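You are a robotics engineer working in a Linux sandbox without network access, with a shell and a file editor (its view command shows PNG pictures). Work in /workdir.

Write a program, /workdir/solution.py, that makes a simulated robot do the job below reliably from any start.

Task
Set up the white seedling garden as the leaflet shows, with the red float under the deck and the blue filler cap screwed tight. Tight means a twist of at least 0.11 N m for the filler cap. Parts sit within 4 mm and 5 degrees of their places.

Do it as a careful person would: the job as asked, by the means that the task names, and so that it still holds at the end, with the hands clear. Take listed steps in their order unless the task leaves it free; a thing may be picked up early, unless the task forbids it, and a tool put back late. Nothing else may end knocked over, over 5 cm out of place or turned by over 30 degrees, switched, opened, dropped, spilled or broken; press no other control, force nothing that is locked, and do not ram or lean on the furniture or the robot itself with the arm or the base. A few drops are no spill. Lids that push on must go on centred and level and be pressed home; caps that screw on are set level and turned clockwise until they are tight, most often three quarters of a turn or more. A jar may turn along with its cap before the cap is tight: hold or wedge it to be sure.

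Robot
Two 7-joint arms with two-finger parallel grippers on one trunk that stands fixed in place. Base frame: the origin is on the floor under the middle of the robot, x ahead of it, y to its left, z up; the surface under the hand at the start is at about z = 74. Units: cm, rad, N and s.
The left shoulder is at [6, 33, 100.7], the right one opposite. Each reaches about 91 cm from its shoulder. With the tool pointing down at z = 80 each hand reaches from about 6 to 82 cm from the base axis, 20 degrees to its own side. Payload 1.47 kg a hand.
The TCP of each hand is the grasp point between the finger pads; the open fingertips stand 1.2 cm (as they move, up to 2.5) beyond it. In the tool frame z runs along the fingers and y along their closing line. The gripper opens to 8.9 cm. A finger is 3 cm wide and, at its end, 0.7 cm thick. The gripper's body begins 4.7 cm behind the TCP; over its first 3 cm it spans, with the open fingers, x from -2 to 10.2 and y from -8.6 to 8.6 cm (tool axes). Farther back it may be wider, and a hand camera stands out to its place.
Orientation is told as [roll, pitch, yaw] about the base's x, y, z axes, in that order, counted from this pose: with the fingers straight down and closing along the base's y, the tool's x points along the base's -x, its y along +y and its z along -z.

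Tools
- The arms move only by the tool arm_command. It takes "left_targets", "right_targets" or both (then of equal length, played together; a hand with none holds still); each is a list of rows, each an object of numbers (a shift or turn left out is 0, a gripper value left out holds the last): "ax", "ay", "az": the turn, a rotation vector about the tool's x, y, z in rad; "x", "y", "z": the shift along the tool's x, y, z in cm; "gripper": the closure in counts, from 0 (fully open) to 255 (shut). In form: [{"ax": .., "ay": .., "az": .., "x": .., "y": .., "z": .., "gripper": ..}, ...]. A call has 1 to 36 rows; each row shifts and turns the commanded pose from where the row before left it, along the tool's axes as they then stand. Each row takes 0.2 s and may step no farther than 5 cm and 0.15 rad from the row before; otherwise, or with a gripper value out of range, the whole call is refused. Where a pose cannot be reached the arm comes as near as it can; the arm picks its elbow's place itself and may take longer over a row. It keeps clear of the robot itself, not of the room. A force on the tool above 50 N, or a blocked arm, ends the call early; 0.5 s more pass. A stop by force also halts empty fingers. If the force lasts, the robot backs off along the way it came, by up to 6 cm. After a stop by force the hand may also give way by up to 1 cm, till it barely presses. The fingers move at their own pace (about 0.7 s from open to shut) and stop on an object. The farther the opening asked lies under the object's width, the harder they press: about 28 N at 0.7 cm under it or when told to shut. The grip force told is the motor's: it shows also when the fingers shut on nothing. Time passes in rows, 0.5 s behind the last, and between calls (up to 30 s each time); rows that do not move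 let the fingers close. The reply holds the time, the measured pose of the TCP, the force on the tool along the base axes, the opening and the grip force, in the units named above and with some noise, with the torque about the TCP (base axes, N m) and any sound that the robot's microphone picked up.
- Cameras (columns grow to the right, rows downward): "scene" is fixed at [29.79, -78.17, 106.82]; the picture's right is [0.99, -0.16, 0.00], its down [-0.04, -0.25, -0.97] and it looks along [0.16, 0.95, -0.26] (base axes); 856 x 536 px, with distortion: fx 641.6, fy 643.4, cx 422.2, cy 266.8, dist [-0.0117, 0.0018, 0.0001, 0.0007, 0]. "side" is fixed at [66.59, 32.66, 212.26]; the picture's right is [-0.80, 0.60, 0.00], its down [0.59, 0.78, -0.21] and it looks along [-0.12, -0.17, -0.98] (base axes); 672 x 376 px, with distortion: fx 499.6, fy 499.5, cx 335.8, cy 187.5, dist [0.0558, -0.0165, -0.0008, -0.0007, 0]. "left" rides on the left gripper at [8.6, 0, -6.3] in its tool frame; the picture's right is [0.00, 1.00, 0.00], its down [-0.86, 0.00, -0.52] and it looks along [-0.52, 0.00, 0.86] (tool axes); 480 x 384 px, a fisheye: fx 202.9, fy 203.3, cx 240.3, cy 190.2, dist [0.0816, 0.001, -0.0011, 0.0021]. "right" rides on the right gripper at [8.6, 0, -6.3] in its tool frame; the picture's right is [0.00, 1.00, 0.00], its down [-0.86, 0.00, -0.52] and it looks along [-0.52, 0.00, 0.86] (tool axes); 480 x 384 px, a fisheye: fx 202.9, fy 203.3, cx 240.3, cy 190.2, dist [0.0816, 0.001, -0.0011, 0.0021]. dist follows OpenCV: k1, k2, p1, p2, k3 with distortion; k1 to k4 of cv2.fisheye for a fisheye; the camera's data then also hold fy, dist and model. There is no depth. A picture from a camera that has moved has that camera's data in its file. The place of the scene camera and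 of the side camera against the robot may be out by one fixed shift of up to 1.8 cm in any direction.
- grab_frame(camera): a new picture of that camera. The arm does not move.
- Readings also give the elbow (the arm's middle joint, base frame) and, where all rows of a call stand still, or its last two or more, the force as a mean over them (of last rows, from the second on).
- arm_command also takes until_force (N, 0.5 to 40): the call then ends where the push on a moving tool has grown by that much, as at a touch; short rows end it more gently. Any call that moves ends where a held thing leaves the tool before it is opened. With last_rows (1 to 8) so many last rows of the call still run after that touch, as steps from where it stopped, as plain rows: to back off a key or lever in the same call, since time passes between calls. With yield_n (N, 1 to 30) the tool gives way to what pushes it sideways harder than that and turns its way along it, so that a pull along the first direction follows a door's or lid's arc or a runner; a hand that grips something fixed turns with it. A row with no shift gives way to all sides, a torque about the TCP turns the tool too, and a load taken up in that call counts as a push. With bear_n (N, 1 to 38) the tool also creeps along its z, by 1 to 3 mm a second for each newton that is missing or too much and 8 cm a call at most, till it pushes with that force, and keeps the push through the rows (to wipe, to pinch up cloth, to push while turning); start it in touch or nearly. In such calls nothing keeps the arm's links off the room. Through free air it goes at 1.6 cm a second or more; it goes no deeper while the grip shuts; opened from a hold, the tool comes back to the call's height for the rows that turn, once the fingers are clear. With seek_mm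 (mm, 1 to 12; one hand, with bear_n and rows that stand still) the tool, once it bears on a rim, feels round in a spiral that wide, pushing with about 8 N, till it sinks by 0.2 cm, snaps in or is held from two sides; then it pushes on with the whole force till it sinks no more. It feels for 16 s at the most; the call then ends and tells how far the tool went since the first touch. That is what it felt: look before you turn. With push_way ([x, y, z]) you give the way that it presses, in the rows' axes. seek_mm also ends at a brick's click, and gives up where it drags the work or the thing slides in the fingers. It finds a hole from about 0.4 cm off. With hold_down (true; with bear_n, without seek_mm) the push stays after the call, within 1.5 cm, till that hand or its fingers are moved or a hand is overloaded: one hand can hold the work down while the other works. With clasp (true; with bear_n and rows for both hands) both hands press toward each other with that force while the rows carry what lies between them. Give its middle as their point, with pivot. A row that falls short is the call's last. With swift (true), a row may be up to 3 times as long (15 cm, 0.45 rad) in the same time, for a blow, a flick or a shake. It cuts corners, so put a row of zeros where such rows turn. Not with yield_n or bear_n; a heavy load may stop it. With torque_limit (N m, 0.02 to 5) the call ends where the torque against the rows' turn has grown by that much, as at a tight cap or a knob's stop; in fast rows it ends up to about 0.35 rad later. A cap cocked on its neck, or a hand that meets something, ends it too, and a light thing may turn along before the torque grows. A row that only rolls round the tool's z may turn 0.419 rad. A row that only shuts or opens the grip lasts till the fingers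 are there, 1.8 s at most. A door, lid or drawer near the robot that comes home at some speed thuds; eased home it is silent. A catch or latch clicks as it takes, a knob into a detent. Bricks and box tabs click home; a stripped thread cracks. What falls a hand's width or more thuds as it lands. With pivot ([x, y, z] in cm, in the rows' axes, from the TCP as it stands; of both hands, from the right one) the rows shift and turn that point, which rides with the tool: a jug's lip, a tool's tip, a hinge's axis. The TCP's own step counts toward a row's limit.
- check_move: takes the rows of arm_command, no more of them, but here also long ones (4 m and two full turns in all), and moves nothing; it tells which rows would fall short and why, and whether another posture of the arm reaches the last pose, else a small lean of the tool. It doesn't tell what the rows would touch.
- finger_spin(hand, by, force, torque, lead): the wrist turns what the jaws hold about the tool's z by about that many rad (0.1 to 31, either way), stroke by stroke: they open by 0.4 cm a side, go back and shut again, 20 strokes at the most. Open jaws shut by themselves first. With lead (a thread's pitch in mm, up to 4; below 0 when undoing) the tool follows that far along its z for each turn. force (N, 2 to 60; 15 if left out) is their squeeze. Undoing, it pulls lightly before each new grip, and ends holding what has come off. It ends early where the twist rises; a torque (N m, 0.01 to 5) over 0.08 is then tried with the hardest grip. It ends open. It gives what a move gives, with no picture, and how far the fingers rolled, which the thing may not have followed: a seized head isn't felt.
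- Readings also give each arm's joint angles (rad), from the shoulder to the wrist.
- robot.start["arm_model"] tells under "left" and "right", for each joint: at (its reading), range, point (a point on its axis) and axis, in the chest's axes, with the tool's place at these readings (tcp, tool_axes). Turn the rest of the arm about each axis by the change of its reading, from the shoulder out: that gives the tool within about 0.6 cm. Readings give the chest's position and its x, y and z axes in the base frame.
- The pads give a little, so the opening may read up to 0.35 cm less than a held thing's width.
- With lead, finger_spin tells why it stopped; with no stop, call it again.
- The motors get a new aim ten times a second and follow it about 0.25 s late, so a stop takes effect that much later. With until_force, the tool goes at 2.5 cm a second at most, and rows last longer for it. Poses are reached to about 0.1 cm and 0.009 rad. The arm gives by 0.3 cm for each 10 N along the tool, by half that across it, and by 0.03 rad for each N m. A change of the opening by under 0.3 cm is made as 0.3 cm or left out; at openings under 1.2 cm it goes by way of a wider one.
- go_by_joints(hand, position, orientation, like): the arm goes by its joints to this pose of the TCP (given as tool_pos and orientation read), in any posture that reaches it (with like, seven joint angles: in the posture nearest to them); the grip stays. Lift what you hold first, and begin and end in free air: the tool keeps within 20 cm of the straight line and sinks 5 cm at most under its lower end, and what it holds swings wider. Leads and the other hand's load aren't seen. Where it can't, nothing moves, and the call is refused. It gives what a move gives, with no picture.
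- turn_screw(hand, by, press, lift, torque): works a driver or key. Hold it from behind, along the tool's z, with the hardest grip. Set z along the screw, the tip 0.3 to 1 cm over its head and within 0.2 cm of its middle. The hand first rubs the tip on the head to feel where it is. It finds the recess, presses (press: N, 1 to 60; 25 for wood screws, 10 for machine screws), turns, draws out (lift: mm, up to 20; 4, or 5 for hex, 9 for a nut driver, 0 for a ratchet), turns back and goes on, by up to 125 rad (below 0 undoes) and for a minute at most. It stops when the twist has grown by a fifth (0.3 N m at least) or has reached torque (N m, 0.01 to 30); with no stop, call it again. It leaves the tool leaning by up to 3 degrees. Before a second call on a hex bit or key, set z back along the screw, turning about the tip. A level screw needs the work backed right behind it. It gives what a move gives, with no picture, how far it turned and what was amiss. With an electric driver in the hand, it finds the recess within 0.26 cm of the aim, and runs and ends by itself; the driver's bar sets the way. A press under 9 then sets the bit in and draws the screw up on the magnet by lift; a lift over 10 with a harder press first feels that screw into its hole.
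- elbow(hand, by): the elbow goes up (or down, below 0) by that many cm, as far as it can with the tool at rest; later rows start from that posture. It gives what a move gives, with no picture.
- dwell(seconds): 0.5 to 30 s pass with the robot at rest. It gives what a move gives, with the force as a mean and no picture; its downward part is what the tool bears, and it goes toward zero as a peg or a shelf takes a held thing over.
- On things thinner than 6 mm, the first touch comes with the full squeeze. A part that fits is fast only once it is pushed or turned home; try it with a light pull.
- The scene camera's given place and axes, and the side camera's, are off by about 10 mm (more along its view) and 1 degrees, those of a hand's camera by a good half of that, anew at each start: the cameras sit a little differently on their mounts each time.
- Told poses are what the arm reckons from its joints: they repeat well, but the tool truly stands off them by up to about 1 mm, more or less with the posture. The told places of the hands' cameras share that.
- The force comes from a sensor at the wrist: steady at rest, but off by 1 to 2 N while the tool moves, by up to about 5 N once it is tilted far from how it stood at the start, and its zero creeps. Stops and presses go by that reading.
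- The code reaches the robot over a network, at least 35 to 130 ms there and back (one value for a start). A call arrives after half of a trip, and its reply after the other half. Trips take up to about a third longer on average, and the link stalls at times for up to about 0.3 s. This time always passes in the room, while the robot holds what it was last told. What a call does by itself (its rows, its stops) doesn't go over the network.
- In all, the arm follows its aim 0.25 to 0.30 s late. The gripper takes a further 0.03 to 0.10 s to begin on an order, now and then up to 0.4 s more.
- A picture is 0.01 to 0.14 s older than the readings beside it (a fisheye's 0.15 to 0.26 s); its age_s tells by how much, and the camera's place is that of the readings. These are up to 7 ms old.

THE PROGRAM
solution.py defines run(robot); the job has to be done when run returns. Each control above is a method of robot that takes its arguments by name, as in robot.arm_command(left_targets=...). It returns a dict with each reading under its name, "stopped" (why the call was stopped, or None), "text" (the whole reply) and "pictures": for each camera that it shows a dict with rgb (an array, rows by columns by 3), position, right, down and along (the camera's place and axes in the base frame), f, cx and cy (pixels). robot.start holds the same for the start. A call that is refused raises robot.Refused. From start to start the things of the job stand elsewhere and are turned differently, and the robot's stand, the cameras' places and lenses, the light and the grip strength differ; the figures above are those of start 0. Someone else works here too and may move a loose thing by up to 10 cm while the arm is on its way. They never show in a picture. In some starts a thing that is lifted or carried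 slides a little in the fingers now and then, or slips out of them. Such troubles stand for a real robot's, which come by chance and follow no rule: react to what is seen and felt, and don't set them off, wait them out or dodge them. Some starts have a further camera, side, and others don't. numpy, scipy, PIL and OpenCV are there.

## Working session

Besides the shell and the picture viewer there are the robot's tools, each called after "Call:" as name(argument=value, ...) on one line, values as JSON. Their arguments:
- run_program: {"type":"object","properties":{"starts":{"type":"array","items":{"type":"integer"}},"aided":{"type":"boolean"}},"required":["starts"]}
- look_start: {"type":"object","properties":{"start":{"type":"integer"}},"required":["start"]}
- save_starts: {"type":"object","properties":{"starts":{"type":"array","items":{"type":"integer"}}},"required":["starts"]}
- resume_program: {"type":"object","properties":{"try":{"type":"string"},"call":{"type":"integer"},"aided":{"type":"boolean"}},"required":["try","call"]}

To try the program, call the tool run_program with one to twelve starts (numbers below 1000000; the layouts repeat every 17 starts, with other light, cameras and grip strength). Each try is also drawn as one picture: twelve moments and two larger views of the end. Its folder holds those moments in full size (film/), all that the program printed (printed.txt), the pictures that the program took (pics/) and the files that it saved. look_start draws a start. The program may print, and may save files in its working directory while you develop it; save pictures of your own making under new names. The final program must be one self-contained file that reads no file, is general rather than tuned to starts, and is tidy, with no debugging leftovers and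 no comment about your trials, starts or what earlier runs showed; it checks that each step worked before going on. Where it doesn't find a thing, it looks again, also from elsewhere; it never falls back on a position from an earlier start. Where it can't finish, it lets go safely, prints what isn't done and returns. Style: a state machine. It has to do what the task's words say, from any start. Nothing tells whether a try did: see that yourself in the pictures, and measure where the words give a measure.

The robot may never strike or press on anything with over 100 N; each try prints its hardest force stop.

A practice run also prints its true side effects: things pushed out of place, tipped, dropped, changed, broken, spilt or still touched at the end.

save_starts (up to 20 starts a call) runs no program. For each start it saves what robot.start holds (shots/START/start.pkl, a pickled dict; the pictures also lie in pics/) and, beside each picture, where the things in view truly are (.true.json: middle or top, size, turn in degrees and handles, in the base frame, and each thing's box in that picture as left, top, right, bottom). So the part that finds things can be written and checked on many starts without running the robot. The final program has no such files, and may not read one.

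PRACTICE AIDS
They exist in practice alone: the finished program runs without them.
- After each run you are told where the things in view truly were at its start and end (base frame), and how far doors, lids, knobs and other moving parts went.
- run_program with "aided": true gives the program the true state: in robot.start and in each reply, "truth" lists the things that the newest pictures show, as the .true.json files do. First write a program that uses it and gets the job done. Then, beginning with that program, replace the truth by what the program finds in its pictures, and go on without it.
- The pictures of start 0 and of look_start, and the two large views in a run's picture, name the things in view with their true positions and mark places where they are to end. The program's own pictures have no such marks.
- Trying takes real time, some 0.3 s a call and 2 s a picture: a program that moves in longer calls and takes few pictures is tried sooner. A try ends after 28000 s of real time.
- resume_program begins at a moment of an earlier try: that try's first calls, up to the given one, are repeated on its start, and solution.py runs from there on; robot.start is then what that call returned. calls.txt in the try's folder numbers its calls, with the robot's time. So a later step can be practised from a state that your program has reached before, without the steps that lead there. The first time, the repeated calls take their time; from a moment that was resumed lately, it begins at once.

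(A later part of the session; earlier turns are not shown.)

View /workdir/v/a.png

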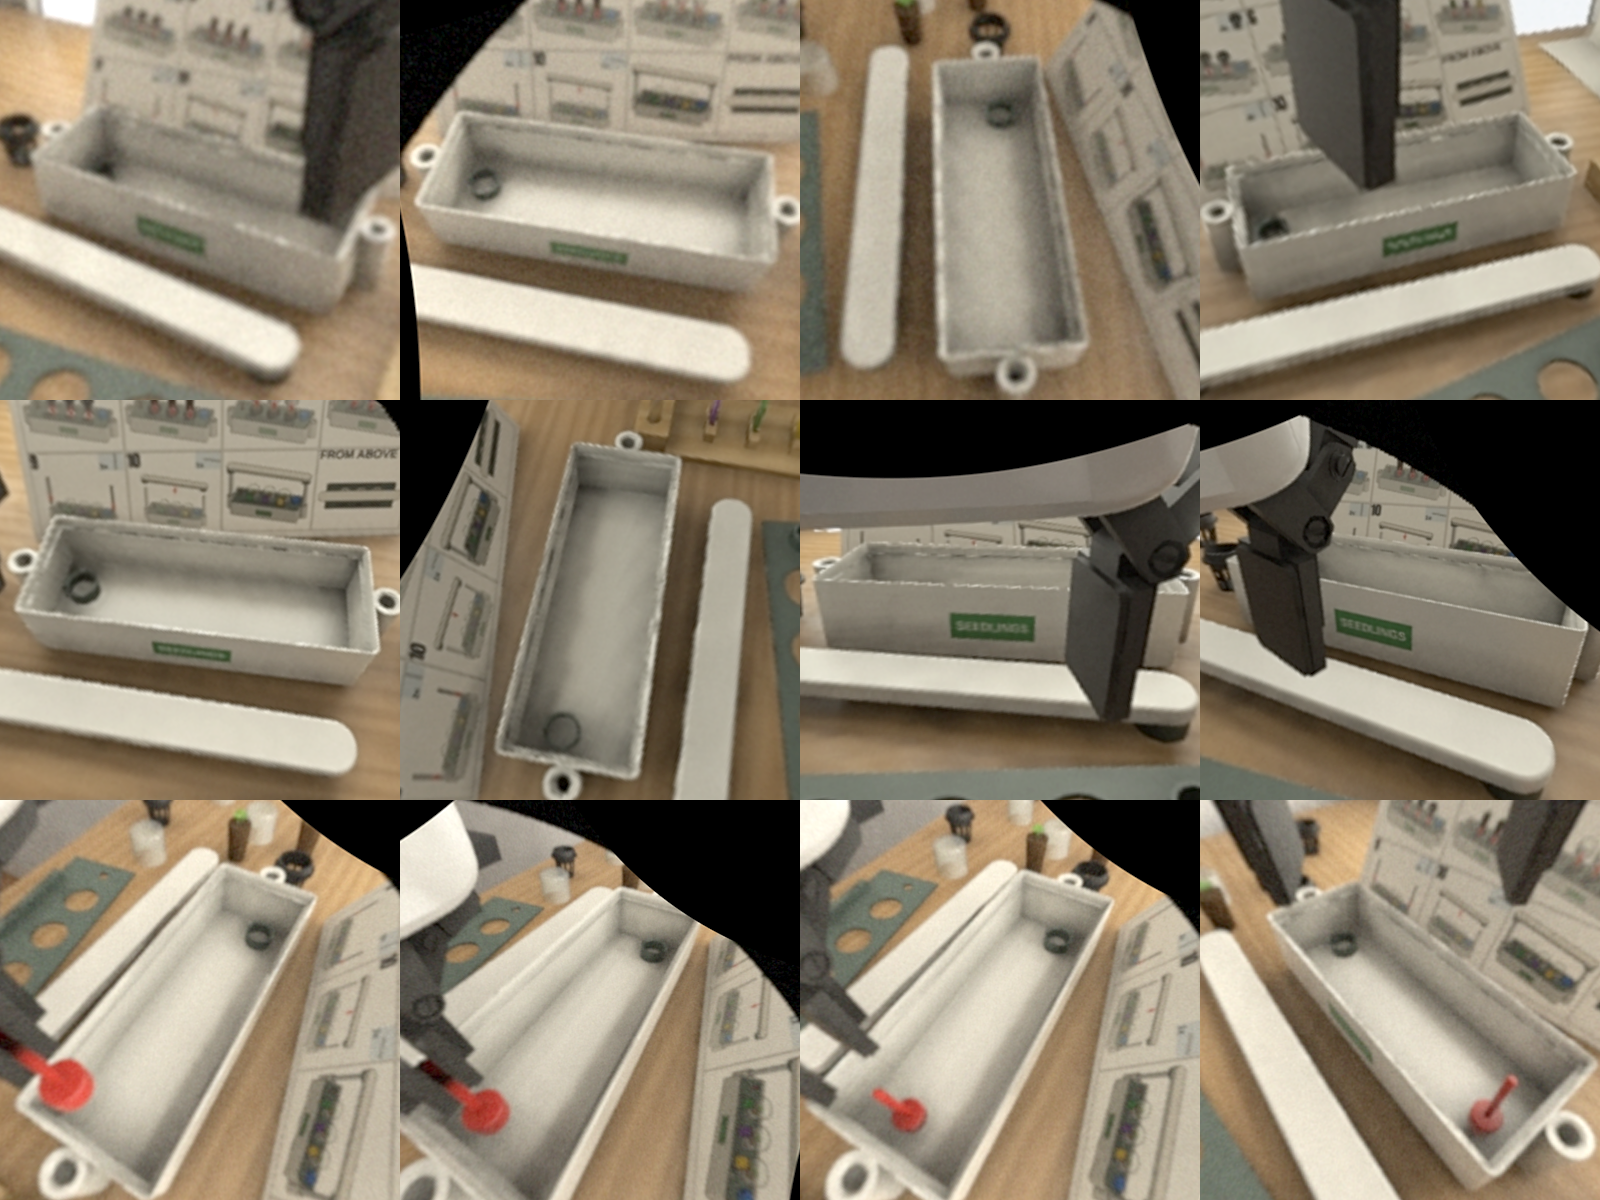

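```bash
cd /workdir && wc -l src/*.py && cat src/a_head.py src/b_shape.py src/c_solid.py src/d_parts.py
```

```text
    99 src/a_head.py
    72 src/b_shape.py
    68 src/c_solid.py
   215 src/d_parts.py
   123 src/e_arm.py
   306 src/f_sight.py
   306 src/g_hand.py
   287 src/h_room.py
   210 src/i_plan.py
   413 src/j_job.py
  2099 total
"""Assemble the seedling garden as its leaflet shows.

A state machine takes the leaflet's steps in order: float, deck, filler cap, net cups, plugs,
domes, markers, posts, lamp bar. Parts are found and measured by fitting their shapes to the
hand cameras' pictures, and each step is checked before the next begins. Units: cm, rad, N.
"""
from collections import namedtuple
from contextlib import suppress
from copy import copy
from itertools import chain, product

import cv2
import numpy as np
from scipy import ndimage
from scipy.sparse.csgraph import dijkstra
from scipy.spatial.transform import Rotation

TABLE = 74.0
AHEAD, LEFT, UP = np.eye(3)
TOOL_DOWN = np.diag([-1.0, 1.0, -1.0])
HANDS = ("left", "right")


class Setback(Exception):
    """A step went wrong in a way that another attempt may mend."""


class Unreachable(Setback):
    """An arm has no clear posture or way for a move; it hasn't moved."""


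# ---------------------------------------------------------------- poses (4 x 4 matrices)

def turn(vector):
    """The rotation matrix of a rotation vector."""
    return cv2.Rodrigues(np.asarray(vector, float))[0]


def turn_of(matrix):
    """The rotation vector of a rotation matrix or pose."""
    return Rotation.from_matrix(matrix[:3, :3]).as_rotvec()


def pose(position=(0, 0, 0), rotation=None):
    out = np.eye(4)
    out[:3, 3] = position
    if rotation is not None:
        out[:3, :3] = rotation
    return out


def upright(x, y, z, yaw=0.0):
    return pose((x, y, z), turn((0, 0, yaw)))


def spins(count):
    """So many even turns about z."""
    return [upright(0, 0, 0, 2 * np.pi * k / count) for k in range(count)]


def nudge(six):
    """The pose of three shifts and a rotation vector."""
    return pose(six[:3], turn(six[3:]))


def inverse(frame):
    return pose(-frame[:3, :3].T @ frame[:3, 3], frame[:3, :3].T)


def carry(frame, points):
    """Points of a frame, or of each of a stack of frames, in the axes that it is given in."""
    shift = frame[:3, 3] if frame.ndim == 2 else frame[..., None, :3, 3]
    return np.asarray(points, float) @ frame[..., :3, :3].swapaxes(-1, -2) + shift


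def raised(frame, height):
    return pose((0, 0, height)) @ frame


def yaw_of(frame):
    return float(np.arctan2(-frame[0, 1], frame[1, 1]))


def lean_of(frame):
    return float(np.arccos(np.clip(frame[2, 2], -1, 1)))


def wrap(angle, period=2 * np.pi):
    return (angle + period / 2) % period - period / 2


def norm(vectors):
    return np.linalg.norm(vectors, axis=-1)


def unit(vectors):
    return vectors / (norm(vectors)[..., None] + 1e-12)


# ---------------------------------------------------------------- shapes as sampled edges

def circle(radius, x=0.0, y=0.0, count=40):
    angle = np.arange(count) * 2 * np.pi / count
    return np.c_[x + radius * np.cos(angle), y + radius * np.sin(angle)]


def oblong(length, width, x=0.0, y=0.0, corner=0.0):
    """A rectangle's outline, anticlockwise, with rounded corners."""
    points = []
    for k, (sx, sy) in enumerate(((1, 1), (-1, 1), (-1, -1), (1, -1))):
        steps = np.linspace(0.02, 0.98, 3 + int(4 * corner)) if corner else np.array([0.5])
        angle = (k + steps) * np.pi / 2
        points.append(np.c_[x + sx * (length / 2 - corner) + corner * np.cos(angle),
                            y + sy * (width / 2 - corner) + corner * np.sin(angle)])
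    return np.vstack(points)


class Edges:
    """Points on a shape's edges, each with its tangent and the normals of its two faces.

    An edge counts where it is on the shape's outline; a painted one wherever its first face
    shows. colour names what is expected on the inner side of the edge; None allows anything.
    """

    def __init__(self, colour, starts, ends, first, second, is_painted=False, spacing=0.4):
        counts = np.maximum(1, np.round(norm(ends - starts) / spacing).astype(int))
        index = np.repeat(np.arange(len(starts)), counts)
        share = np.concatenate([(np.arange(n) + 0.5) / n for n in counts])[:, None]
        self.colour, self.is_painted = colour, is_painted
        self.points = starts[index] + share * (ends - starts)[index]
        self.tangents = unit(ends - starts)[index]
        self.first, self.second = first[index], second[index]

    def seen_from(self, eye):
        """The visible points, their tangents and the ways that lead out of the colour."""
        one = np.sum(self.first * (eye - self.points), axis=1) > 0
        two = np.sum(self.second * (eye - self.points), axis=1) > 0
        keep = one if self.is_painted else one != two
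        outward = self.second if self.is_painted else self.first + self.second
        return self.points[keep], self.tangents[keep], outward[keep]


def loft(colour, rings, hole=False, spacing=0.4):
    """The edges of a solid, or of a hole, through outlines at rising heights."""
    grid = np.array([np.c_[outline, np.full(len(outline), z)] for outline, z in rings])
    ahead = np.roll(grid, -1, axis=1)
    sides = unit(np.cross(ahead[:-1] - grid[:-1], grid[1:] - grid[:-1])) * (-1 if hole else 1)
    lid = np.broadcast_to(UP, grid[:1].shape)
    faces = np.concatenate([-lid, sides, lid])
    groups = [(grid, ahead, faces[:-1], faces[1:])]
    if not hole:
        groups.append((grid[:-1], grid[1:], np.roll(sides, 1, axis=1), sides))
    columns = [np.vstack([group[k].reshape(-1, 3) for group in groups]) for k in range(4)]
    return Edges(colour, *columns, spacing=spacing)


def prism(colour, outline, low, high, **options):
    return loft(colour, [(outline, low), (outline, high)], **options)


def lathe(colour, profile, x=0.0, y=0.0, **options):
    return loft(colour, [(circle(radius, x, y), z) for radius, z in profile], **options)


def painted(colour, outline, z, turned=(0, 0, 0)):
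    """An outline that has the colour inside, on a face that looks up until it is turned."""
    starts = np.c_[outline, np.full(len(outline), z)] @ turn(turned).T
    ends, face = np.roll(starts, -1, axis=0), turn(turned) @ UP
    return Edges(colour, starts, ends, np.broadcast_to(face, starts.shape),
                 unit(np.cross(ends - starts, face)), is_painted=True, spacing=0.25)


# ---------------------------------------------------------------- shapes as solids

Solid = namedtuple("Solid", "frame half radius colour")


def block(length, width, low, high, x=0.0, y=0.0, colour=None):
    """A box. One with a colour serves to spot its thing; if it has no height, for that alone."""
    half = np.array([length, width, high - low]) / 2
    return Solid(pose((x, y, (low + high) / 2)), half, norm(half), colour)


def peg(radius, low, high, x=0.0, y=0.0, colour=None):
    return block(2 * radius, 2 * radius, low, high, x, y, colour)._replace(radius=radius)


def placed(frame, solids):
    return [solid._replace(frame=frame @ solid.frame) for solid in solids]


def beads(solids):
    """Spheres (x, y, z, radius) that roughly fill the solids."""
    rows = []
    for frame, half, _, _ in (solid for solid in solids if solid.half[2]):
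        size = np.clip(half.min(), 0.8, 2.6)
        counts = np.ceil(half / size / 1.3).astype(int)
        axes = [np.linspace(-1, 1, n) * (h - size) * (n > 1) for h, n in zip(half, counts)]
        centres = np.stack(np.meshgrid(*axes), axis=-1).reshape(-1, 3)
        rows.append(np.c_[carry(frame, centres), np.full(len(centres), size)])
    return np.vstack(rows)


class Bodies:
    """Solids, each a box cut to a cylinder about its own z, stacked for many queries at once."""

    def __init__(self, solids):
        solids = [solid for solid in solids if solid.half[2]] or solids
        self.inward = np.array([inverse(solid.frame)[:3] for solid in solids], np.float32)
        self.halves = np.array([solid.half for solid in solids], np.float32).T[..., None]
        self.radii = np.array([solid.radius for solid in solids], np.float32)[:, None]

    def local(self, points):
        """The points' x, y and z in every solid's own frame."""
        flat = np.reshape(points, (-1, 3)).astype(np.float32)
        return (self.inward[..., :3] @ flat.T + self.inward[..., 3:]).swapaxes(0, 1)

    def distance(self, points):
        """How far each point lies outside the nearest solid; below zero inside one."""
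        local = self.local(points)
        x, y, z = np.abs(local) - self.halves
        side = np.hypot(np.maximum(x, 0), np.maximum(y, 0)) + np.minimum(np.maximum(x, y), 0)
        side = np.maximum(side, np.hypot(local[0], local[1]) - self.radii)
        gap = np.hypot(np.maximum(side, 0), np.maximum(z, 0)) + np.minimum(np.maximum(side, z), 0)
        return gap.min(axis=0).reshape(np.shape(points)[:-1])

    def hide(self, eye, points, slack=0.1):
        """Which points lie inside a solid, or behind one as the eye sees it."""
        start = self.local(eye)
        ray = self.local(points) - start + 1e-6
        one, two = (slack - self.halves - start) / ray, (self.halves - slack - start) / ray
        a = ray[0] ** 2 + ray[1] ** 2
        b = start[0] * ray[0] + start[1] * ray[1]
        c = start[0] ** 2 + start[1] ** 2 - (self.radii - slack) ** 2
        root = np.sqrt(np.maximum(b * b - a * c, 0))
        enter = np.maximum(np.minimum(one, two).max(axis=0), (-b - root) / a)
        leave = np.minimum(np.maximum(one, two).min(axis=0), (-b + root) / a)
        return ((enter < leave) & (enter > 0) & (enter < 1)).any(axis=0)


# ---------------------------------------------------------------- the parts

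# Colours as log(red / green), log(green / blue) and 0.3 log(brightness), less the table's.
COLOURS = {
    "white": (-0.23, -0.28, 0.1), "slate": (-0.37, -0.25, -0.14), "black": (-0.17, -0.24, -0.45),
    "brown": (0.13, 0.15, -0.42), "clear": (-0.17, -0.2, 0.07), "red": (1.0, -0.12, -0.17),
    "blue": (-0.7, -0.84, -0.05), "green": (-0.57, 0.38, -0.12), "purple": (0.1, -0.75, -0.15),
    "yellow": (0.0, 1.15, -0.08), "steel": (-0.2, -0.22, 0.0)}

# The fingertips reach down to point and close along a line over width, starting from opening.
# A grip with a cost is a second choice.
Grip = namedtuple("Grip", "point closing width opening cost", defaults=(0,))
# The least share of a thing's edges that must show where it stood, at its seat, and elsewhere.
Least = namedtuple("Least", "stayed seated found", defaults=(0.3, 0.4, 0.55))
# A kind looks the same in so many places in one turn about its z; ROUND stands for any turn.
# It can rest on a floor when turned about its y by any of its leans. Once it has toppled, it is
# taken by a pinch about a point.
Kind = namedtuple("Kind", "name solids edges places grips leans pinches least tell",
                  defaults=(1, (), (0,), (), Least(), None))
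# A tell bears out a part whose edges could be mistaken. Of its points that face a camera, a
# share above low must have tints that pass the test, and a share above high leaves no doubt.
Tell = namedtuple("Tell", "points normals test low high")
ROUND, LYING, INVERTED = 24, np.pi / 2, np.pi

HOLE_XS, HOLE_Y, RAIL_Y = (-6.8, 0.0, 6.8), 1.2, -3.8
STEM_X, NECK_X, SOCKET_X = -12.2, 12.2, 16.3
PLATE, RAIL_TOP, NECK_TOP = 0.4, 1.9, 2.2
FOOT, FLOOR, LEDGE, RIM, SOCKET_TOP = 0.2, 0.55, 6.0, 7.07, 6.57

TANK = Kind(
    "tank",
    [block(30, 11, RIM, RIM, colour="white"), block(30, 11, 0, FLOOR),
     peg(1.6, FLOOR, 2.0, STEM_X, HOLE_Y)]
    + [block(29.6, 0.7, 0, RIM, y=y) for y in (-5.15, 5.15)]
    + [block(0.7, 10.6, 0, RIM, x) for x in (-14.65, 14.65)]
    + [peg(1.37, 0, SOCKET_TOP, x) for x in (-SOCKET_X, SOCKET_X)]
    + [peg(1.37, SOCKET_TOP, SOCKET_TOP, x, colour="white") for x in (-SOCKET_X, SOCKET_X)]
    + [block(30, 0.5, RIM, RIM, y=y, colour="white") for y in (-5.3, 5.3)],
    [prism("white", oblong(30, 11, corner=0.4), FOOT, RIM),
     prism("slate", circle(1.6, STEM_X, HOLE_Y, 24), 0.5, 2.0, spacing=0.2)]
    + [prism("white", circle(1.37, x, 0, 24), FOOT, SOCKET_TOP) for x in (-SOCKET_X, SOCKET_X)])

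DECK = Kind(
    "deck",
    [block(29.3, 10.3, 0, PLATE, colour="slate"), block(18.6, 1.25, PLATE, RAIL_TOP, y=RAIL_Y),
     peg(1.45, PLATE, NECK_TOP, NECK_X, HOLE_Y)],
    [prism("slate", oblong(29.3, 10.3), 0, PLATE),
     prism("slate", circle(0.7, STEM_X, HOLE_Y, 16), 0, PLATE, hole=True),
     painted("black", circle(1.05, NECK_X, HOLE_Y, 24), NECK_TOP)]
    + [prism("slate", circle(2.15, x, HOLE_Y), 0, PLATE, hole=True) for x in HOLE_XS]
    + [painted("black", oblong(2.55, 0.6, x, RAIL_Y), RAIL_TOP) for x in HOLE_XS],
    grips=[Grip((x, RAIL_Y, 1.2), closing, 1.25, 3.0, 0.1 * abs(x)) for x in (0, -3.4, 3.4)
           for closing in (LEFT, -LEFT)], least=Least(0.54, 0.58, 0.6))

FLOAT = Kind(
    "float", [peg(1.2, 0, 1.75, colour="red"), peg(0.3, 1.75, 8.1, colour="red")],
    [lathe("red", [(1.2, 0), (1.2, 1.75)]), lathe("red", [(0.3, 1.75), (0.3, 8.1)], spacing=0.25)],
    ROUND, [Grip((0, 0, 5.9), LEFT, 0.6, 2.6)], (0, LYING, 1.71),
    [Grip((0, 0, 6.0), LEFT, 0.6, 2.6), Grip((0, 0, 0.9), LEFT, 2.4, 4.0, 2)])

CAP = Kind(
    "cap", [peg(1.76, 0, 1.77, colour="blue")],
    [lathe("blue", [(1.76, 0), (1.76, 1.77)]), painted(None, circle(1.5), 0, (0, INVERTED, 0))],
    ROUND, [Grip((0, 0, 0.7), LEFT, 3.5, 5.2)], (0, LYING, INVERTED),
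    [Grip((0, 0, 1.6), LEFT, 3.5, 5.2), Grip((0, 0, 0.9), UP, 1.77, 3.4, 4)])

CUP = Kind(
    "net cup",
    [peg(1.6, 0, 3.75, colour="black"), peg(1.9, 2.4, 3.75), peg(2.55, 3.75, 4.1, colour="black"),
     peg(2.15, 4.1, 5.0)],
    [lathe("black", [(1.45, 0), (2.08, 3.8)]), lathe("black", [(2.53, 3.8), (2.53, 4.18)]),
     lathe("black", [(2.22, 4.18), (2.09, 4.98)])],
    ROUND, [Grip((0, 0, 3.1), LEFT, 5.0, 6.6), Grip((0, 0, 4.3), LEFT, 4.35, 5.9, 8)],
    (0, 1.31, INVERTED), [Grip((0, 0, 3.9), LEFT, 5.0, 6.6), Grip((0, 0, 2.5), UP, 5.0, 6.6, 4)])

PLUG = Kind(
    "plug", [peg(1.33, 0, 3.5, colour="brown"), peg(1.58, 3.5, 5.2, colour="brown"),
             peg(1.0, 5.8, 6.6, colour="green")],
    [lathe("brown", [(1.24, 0), (1.41, 2.5), (1.67, 5.17)])],
    ROUND, [Grip((0, 0, 4.2), LEFT, 3.3, 4.9)], (0, 1.49, INVERTED),
    [Grip((0, 0, 4.8), LEFT, 3.3, 4.9), Grip((0, 0, 1.5), LEFT, 2.9, 4.5, 2)],
    tell=Tell(np.c_[circle(0.6, count=12), np.full(12, 6.2)], 0.8 * UP,
              lambda tints: tints[:, 1] - tints[:, 0] > 0.25, 0.1, 0.35))

# All shows through a dome, but nothing looks dark.
SHELL = lathe("clear", [(2.53, 0), (2.5, 3.7), (2.25, 4.1), (1.7, 4.5), (0.8, 4.6)])
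DOME = Kind(
    "dome", [peg(2.5, 0, 4.5, colour="clear")],
    [SHELL, prism("clear", circle(2.4), 0, 0.05, hole=True)],
    ROUND, [Grip((0, 0, 1.8), LEFT, 5.0, 6.6)], (0, LYING, INVERTED),
    [Grip((0, 0, 2.6), LEFT, 5.0, 6.6), Grip((0, 0, 2.3), UP, 4.6, 6.2, 4)], Least(seated=0.33),
    Tell(SHELL.points, unit(SHELL.first + SHELL.second) * (SHELL.points[:, 2:] > 0.3),
         lambda tints: tints[:, 2] > -0.33, 0.8, 0.97))

MARKER_WIDTHS = ((1.5, 0), (2.1, 0.14), (2.4, 0.5), (2.4, 4.1), (2.1, 4.46), (1.5, 4.6))
MARKERS = [Kind(
    colour + " marker", [block(0.3, 2.4, 0, 4.6, colour=colour)],
    [loft(colour, [(oblong(0.27, width), z) for width, z in MARKER_WIDTHS], spacing=0.2)]
    + [painted(None, oblong(0.5, 1.8, -3.33 * side), 0.135, (0, side * LYING, 0)) for side in (1, -1)],
    2, [Grip((0, 0, 2.6), LEFT, 2.4, 3.8)], (LYING,),
    [Grip((0, 0, 3.4), LEFT, 2.4, 3.8), Grip((0, 0, 2.3), UP, 4.6, 6.0, 4),
     Grip((0, 0, 2.8), AHEAD, 0.3, 2.0, 4)])
    for colour in ("green", "purple", "yellow")]

POST = Kind(
    "post", [peg(0.7, 0, 17, colour="steel")], [lathe(None, [(0.68, 0), (0.68, 17)])],
    ROUND, [Grip((0, 0, 13.5), LEFT, 1.4, 3.2)], (LYING,),
    [Grip((0, 0, z), LEFT, 1.4, 3.2, 0.2 * abs(z - 13)) for z in (13, 15.5, 9, 4)], Least(0.3, 0.45, 0.6))

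BAR = Kind(
    "lamp bar",
    [block(36.4, 4.2, 2.2, 2.2, colour="white"), block(33, 4.2, 1.7, 2.75)]
    + [peg(1.85, 0, 2.75, x) for x in (-SOCKET_X, SOCKET_X)],
    [prism("white", oblong(36.4, 4.2, corner=1.9), 1.7, 2.75)]
    + [prism("slate", circle(1.8, x, 0, 24), 0, 1.7) for x in (-SOCKET_X, SOCKET_X)],
    2, [Grip((x, 0, 1.5), LEFT, 4.2, 5.2, 0.1 * abs(x)) for x in (0, -3.4, 3.4)],
    least=Least(0.3, 0.28, 0.4))

# The rack's y runs from its markers to its posts.
RACK_MARKERS, RACK_POSTS = (0.0, 5.0, -5.0), ((-2.62, 11.7), (2.62, 11.7))
RACK = Kind(
    "rack",
    [block(9.9, 18, 0, 1.1, y=2.55), block(9.9, 3.9, 0, 3.8, y=11.7)]
    + [block(4.7, 1.25, 1.1, 2.4, y=y) for y in RACK_MARKERS],
    [painted(None, oblong(9.9, 18, y=2.55), 1.1), painted(None, oblong(9.9, 3.9, y=11.7), 3.8)]
    + [painted(None, oblong(4.7, 1.25, y=y), 2.4) for y in RACK_MARKERS]
    + [painted("brown", circle(0.72, x, y, 16), 3.8) for x, y in RACK_POSTS])

# A leaflet leans back, toward its stand's y.
STAND = Kind("leaflet", [block(40, 13, 0, 4, y=10)] + [
    block(length, 6, 0, 0, length / 2 - 21.15, 3.2, "white") for length in (6, 30)], [])
SHEET = Kind("sheet", [block(42.3, 0.6, 0, 30.2, y=0.3)],
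             [prism("white", oblong(42.3, 0.6, y=0.3), 0, 30.2, spacing=0.8)])
SHEET_ON_STAND = pose(rotation=turn((-0.49, 0, 0)))


def resting(kind, lean, floor):
    """The pose in which a thing of the kind lies on a floor at the given lean."""
    rotation = turn((0, lean, 0))
    heights = [edges.points @ rotation[2] for edges in kind.edges] if lean else [[0]]
    return pose((0, 0, floor - min(map(min, heights))), rotation)


class Thing:
    """Something in the room. It rides on its base, a thing or a hand, if it has one."""

    def __init__(self, kind, frame=np.eye(4), base=None):
        self.kind, self.name = kind, kind.name
        self.base, self.riders, self.local = None, [], frame
        self.mount(base, frame)

    @property
    def frame(self):
        return self.base.frame @ self.local if self.base else self.local

    @frame.setter
    def frame(self, frame):
        self.local = inverse(self.base.frame) @ frame if self.base else frame

    @property
    def middle(self):
        points = beads(self.kind.solids)[:, :3]
        return carry(self.frame, (points.min(axis=0) + points.max(axis=0)) / 2)

    @property
    def outline(self):
        return carry(self.frame, np.vstack([edges.points for edges in self.kind.edges]))

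    @property
    def floor(self):
        return self.outline[:, 2].min()

    @property
    def lies_flat(self):
        """Whether it is so low that the fingertips can take it only with their very ends."""
        return self.middle[2] - self.floor < 0.3

    def mount(self, base, local=None):
        """Let it ride on another base, or on none, where it is or at the given place on it."""
        frame = self.frame
        if self.base:
            self.base.riders.remove(self)
        if base:
            base.riders.append(self)
        self.base = base
        self.frame = frame
        if local is not None:
            self.local = local

    def root(self):
        return self.base.root() if isinstance(self.base, Thing) else self

    def group(self):
        """The thing and all that rides on it."""
        return [self] + [thing for rider in self.riders for thing in rider.group()]

    def solids(self, origin=np.eye(4)):
        """The solids of its group, as seen from the given frame."""
        return [solid for thing in self.group()
                for solid in placed(inverse(origin) @ thing.frame, thing.kind.solids)]


def loaded_rack():
    rack = Thing(RACK)
    for kind, y in zip(MARKERS, RACK_MARKERS):
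        Thing(kind, upright(0, y, 1.2, np.pi / 2), rack)
    for x, y in RACK_POSTS:
        Thing(POST, pose((x, y, 1.0)), rack)
    return rack


def leaflet():
    return Thing(SHEET, SHEET_ON_STAND, Thing(STAND)).base
```

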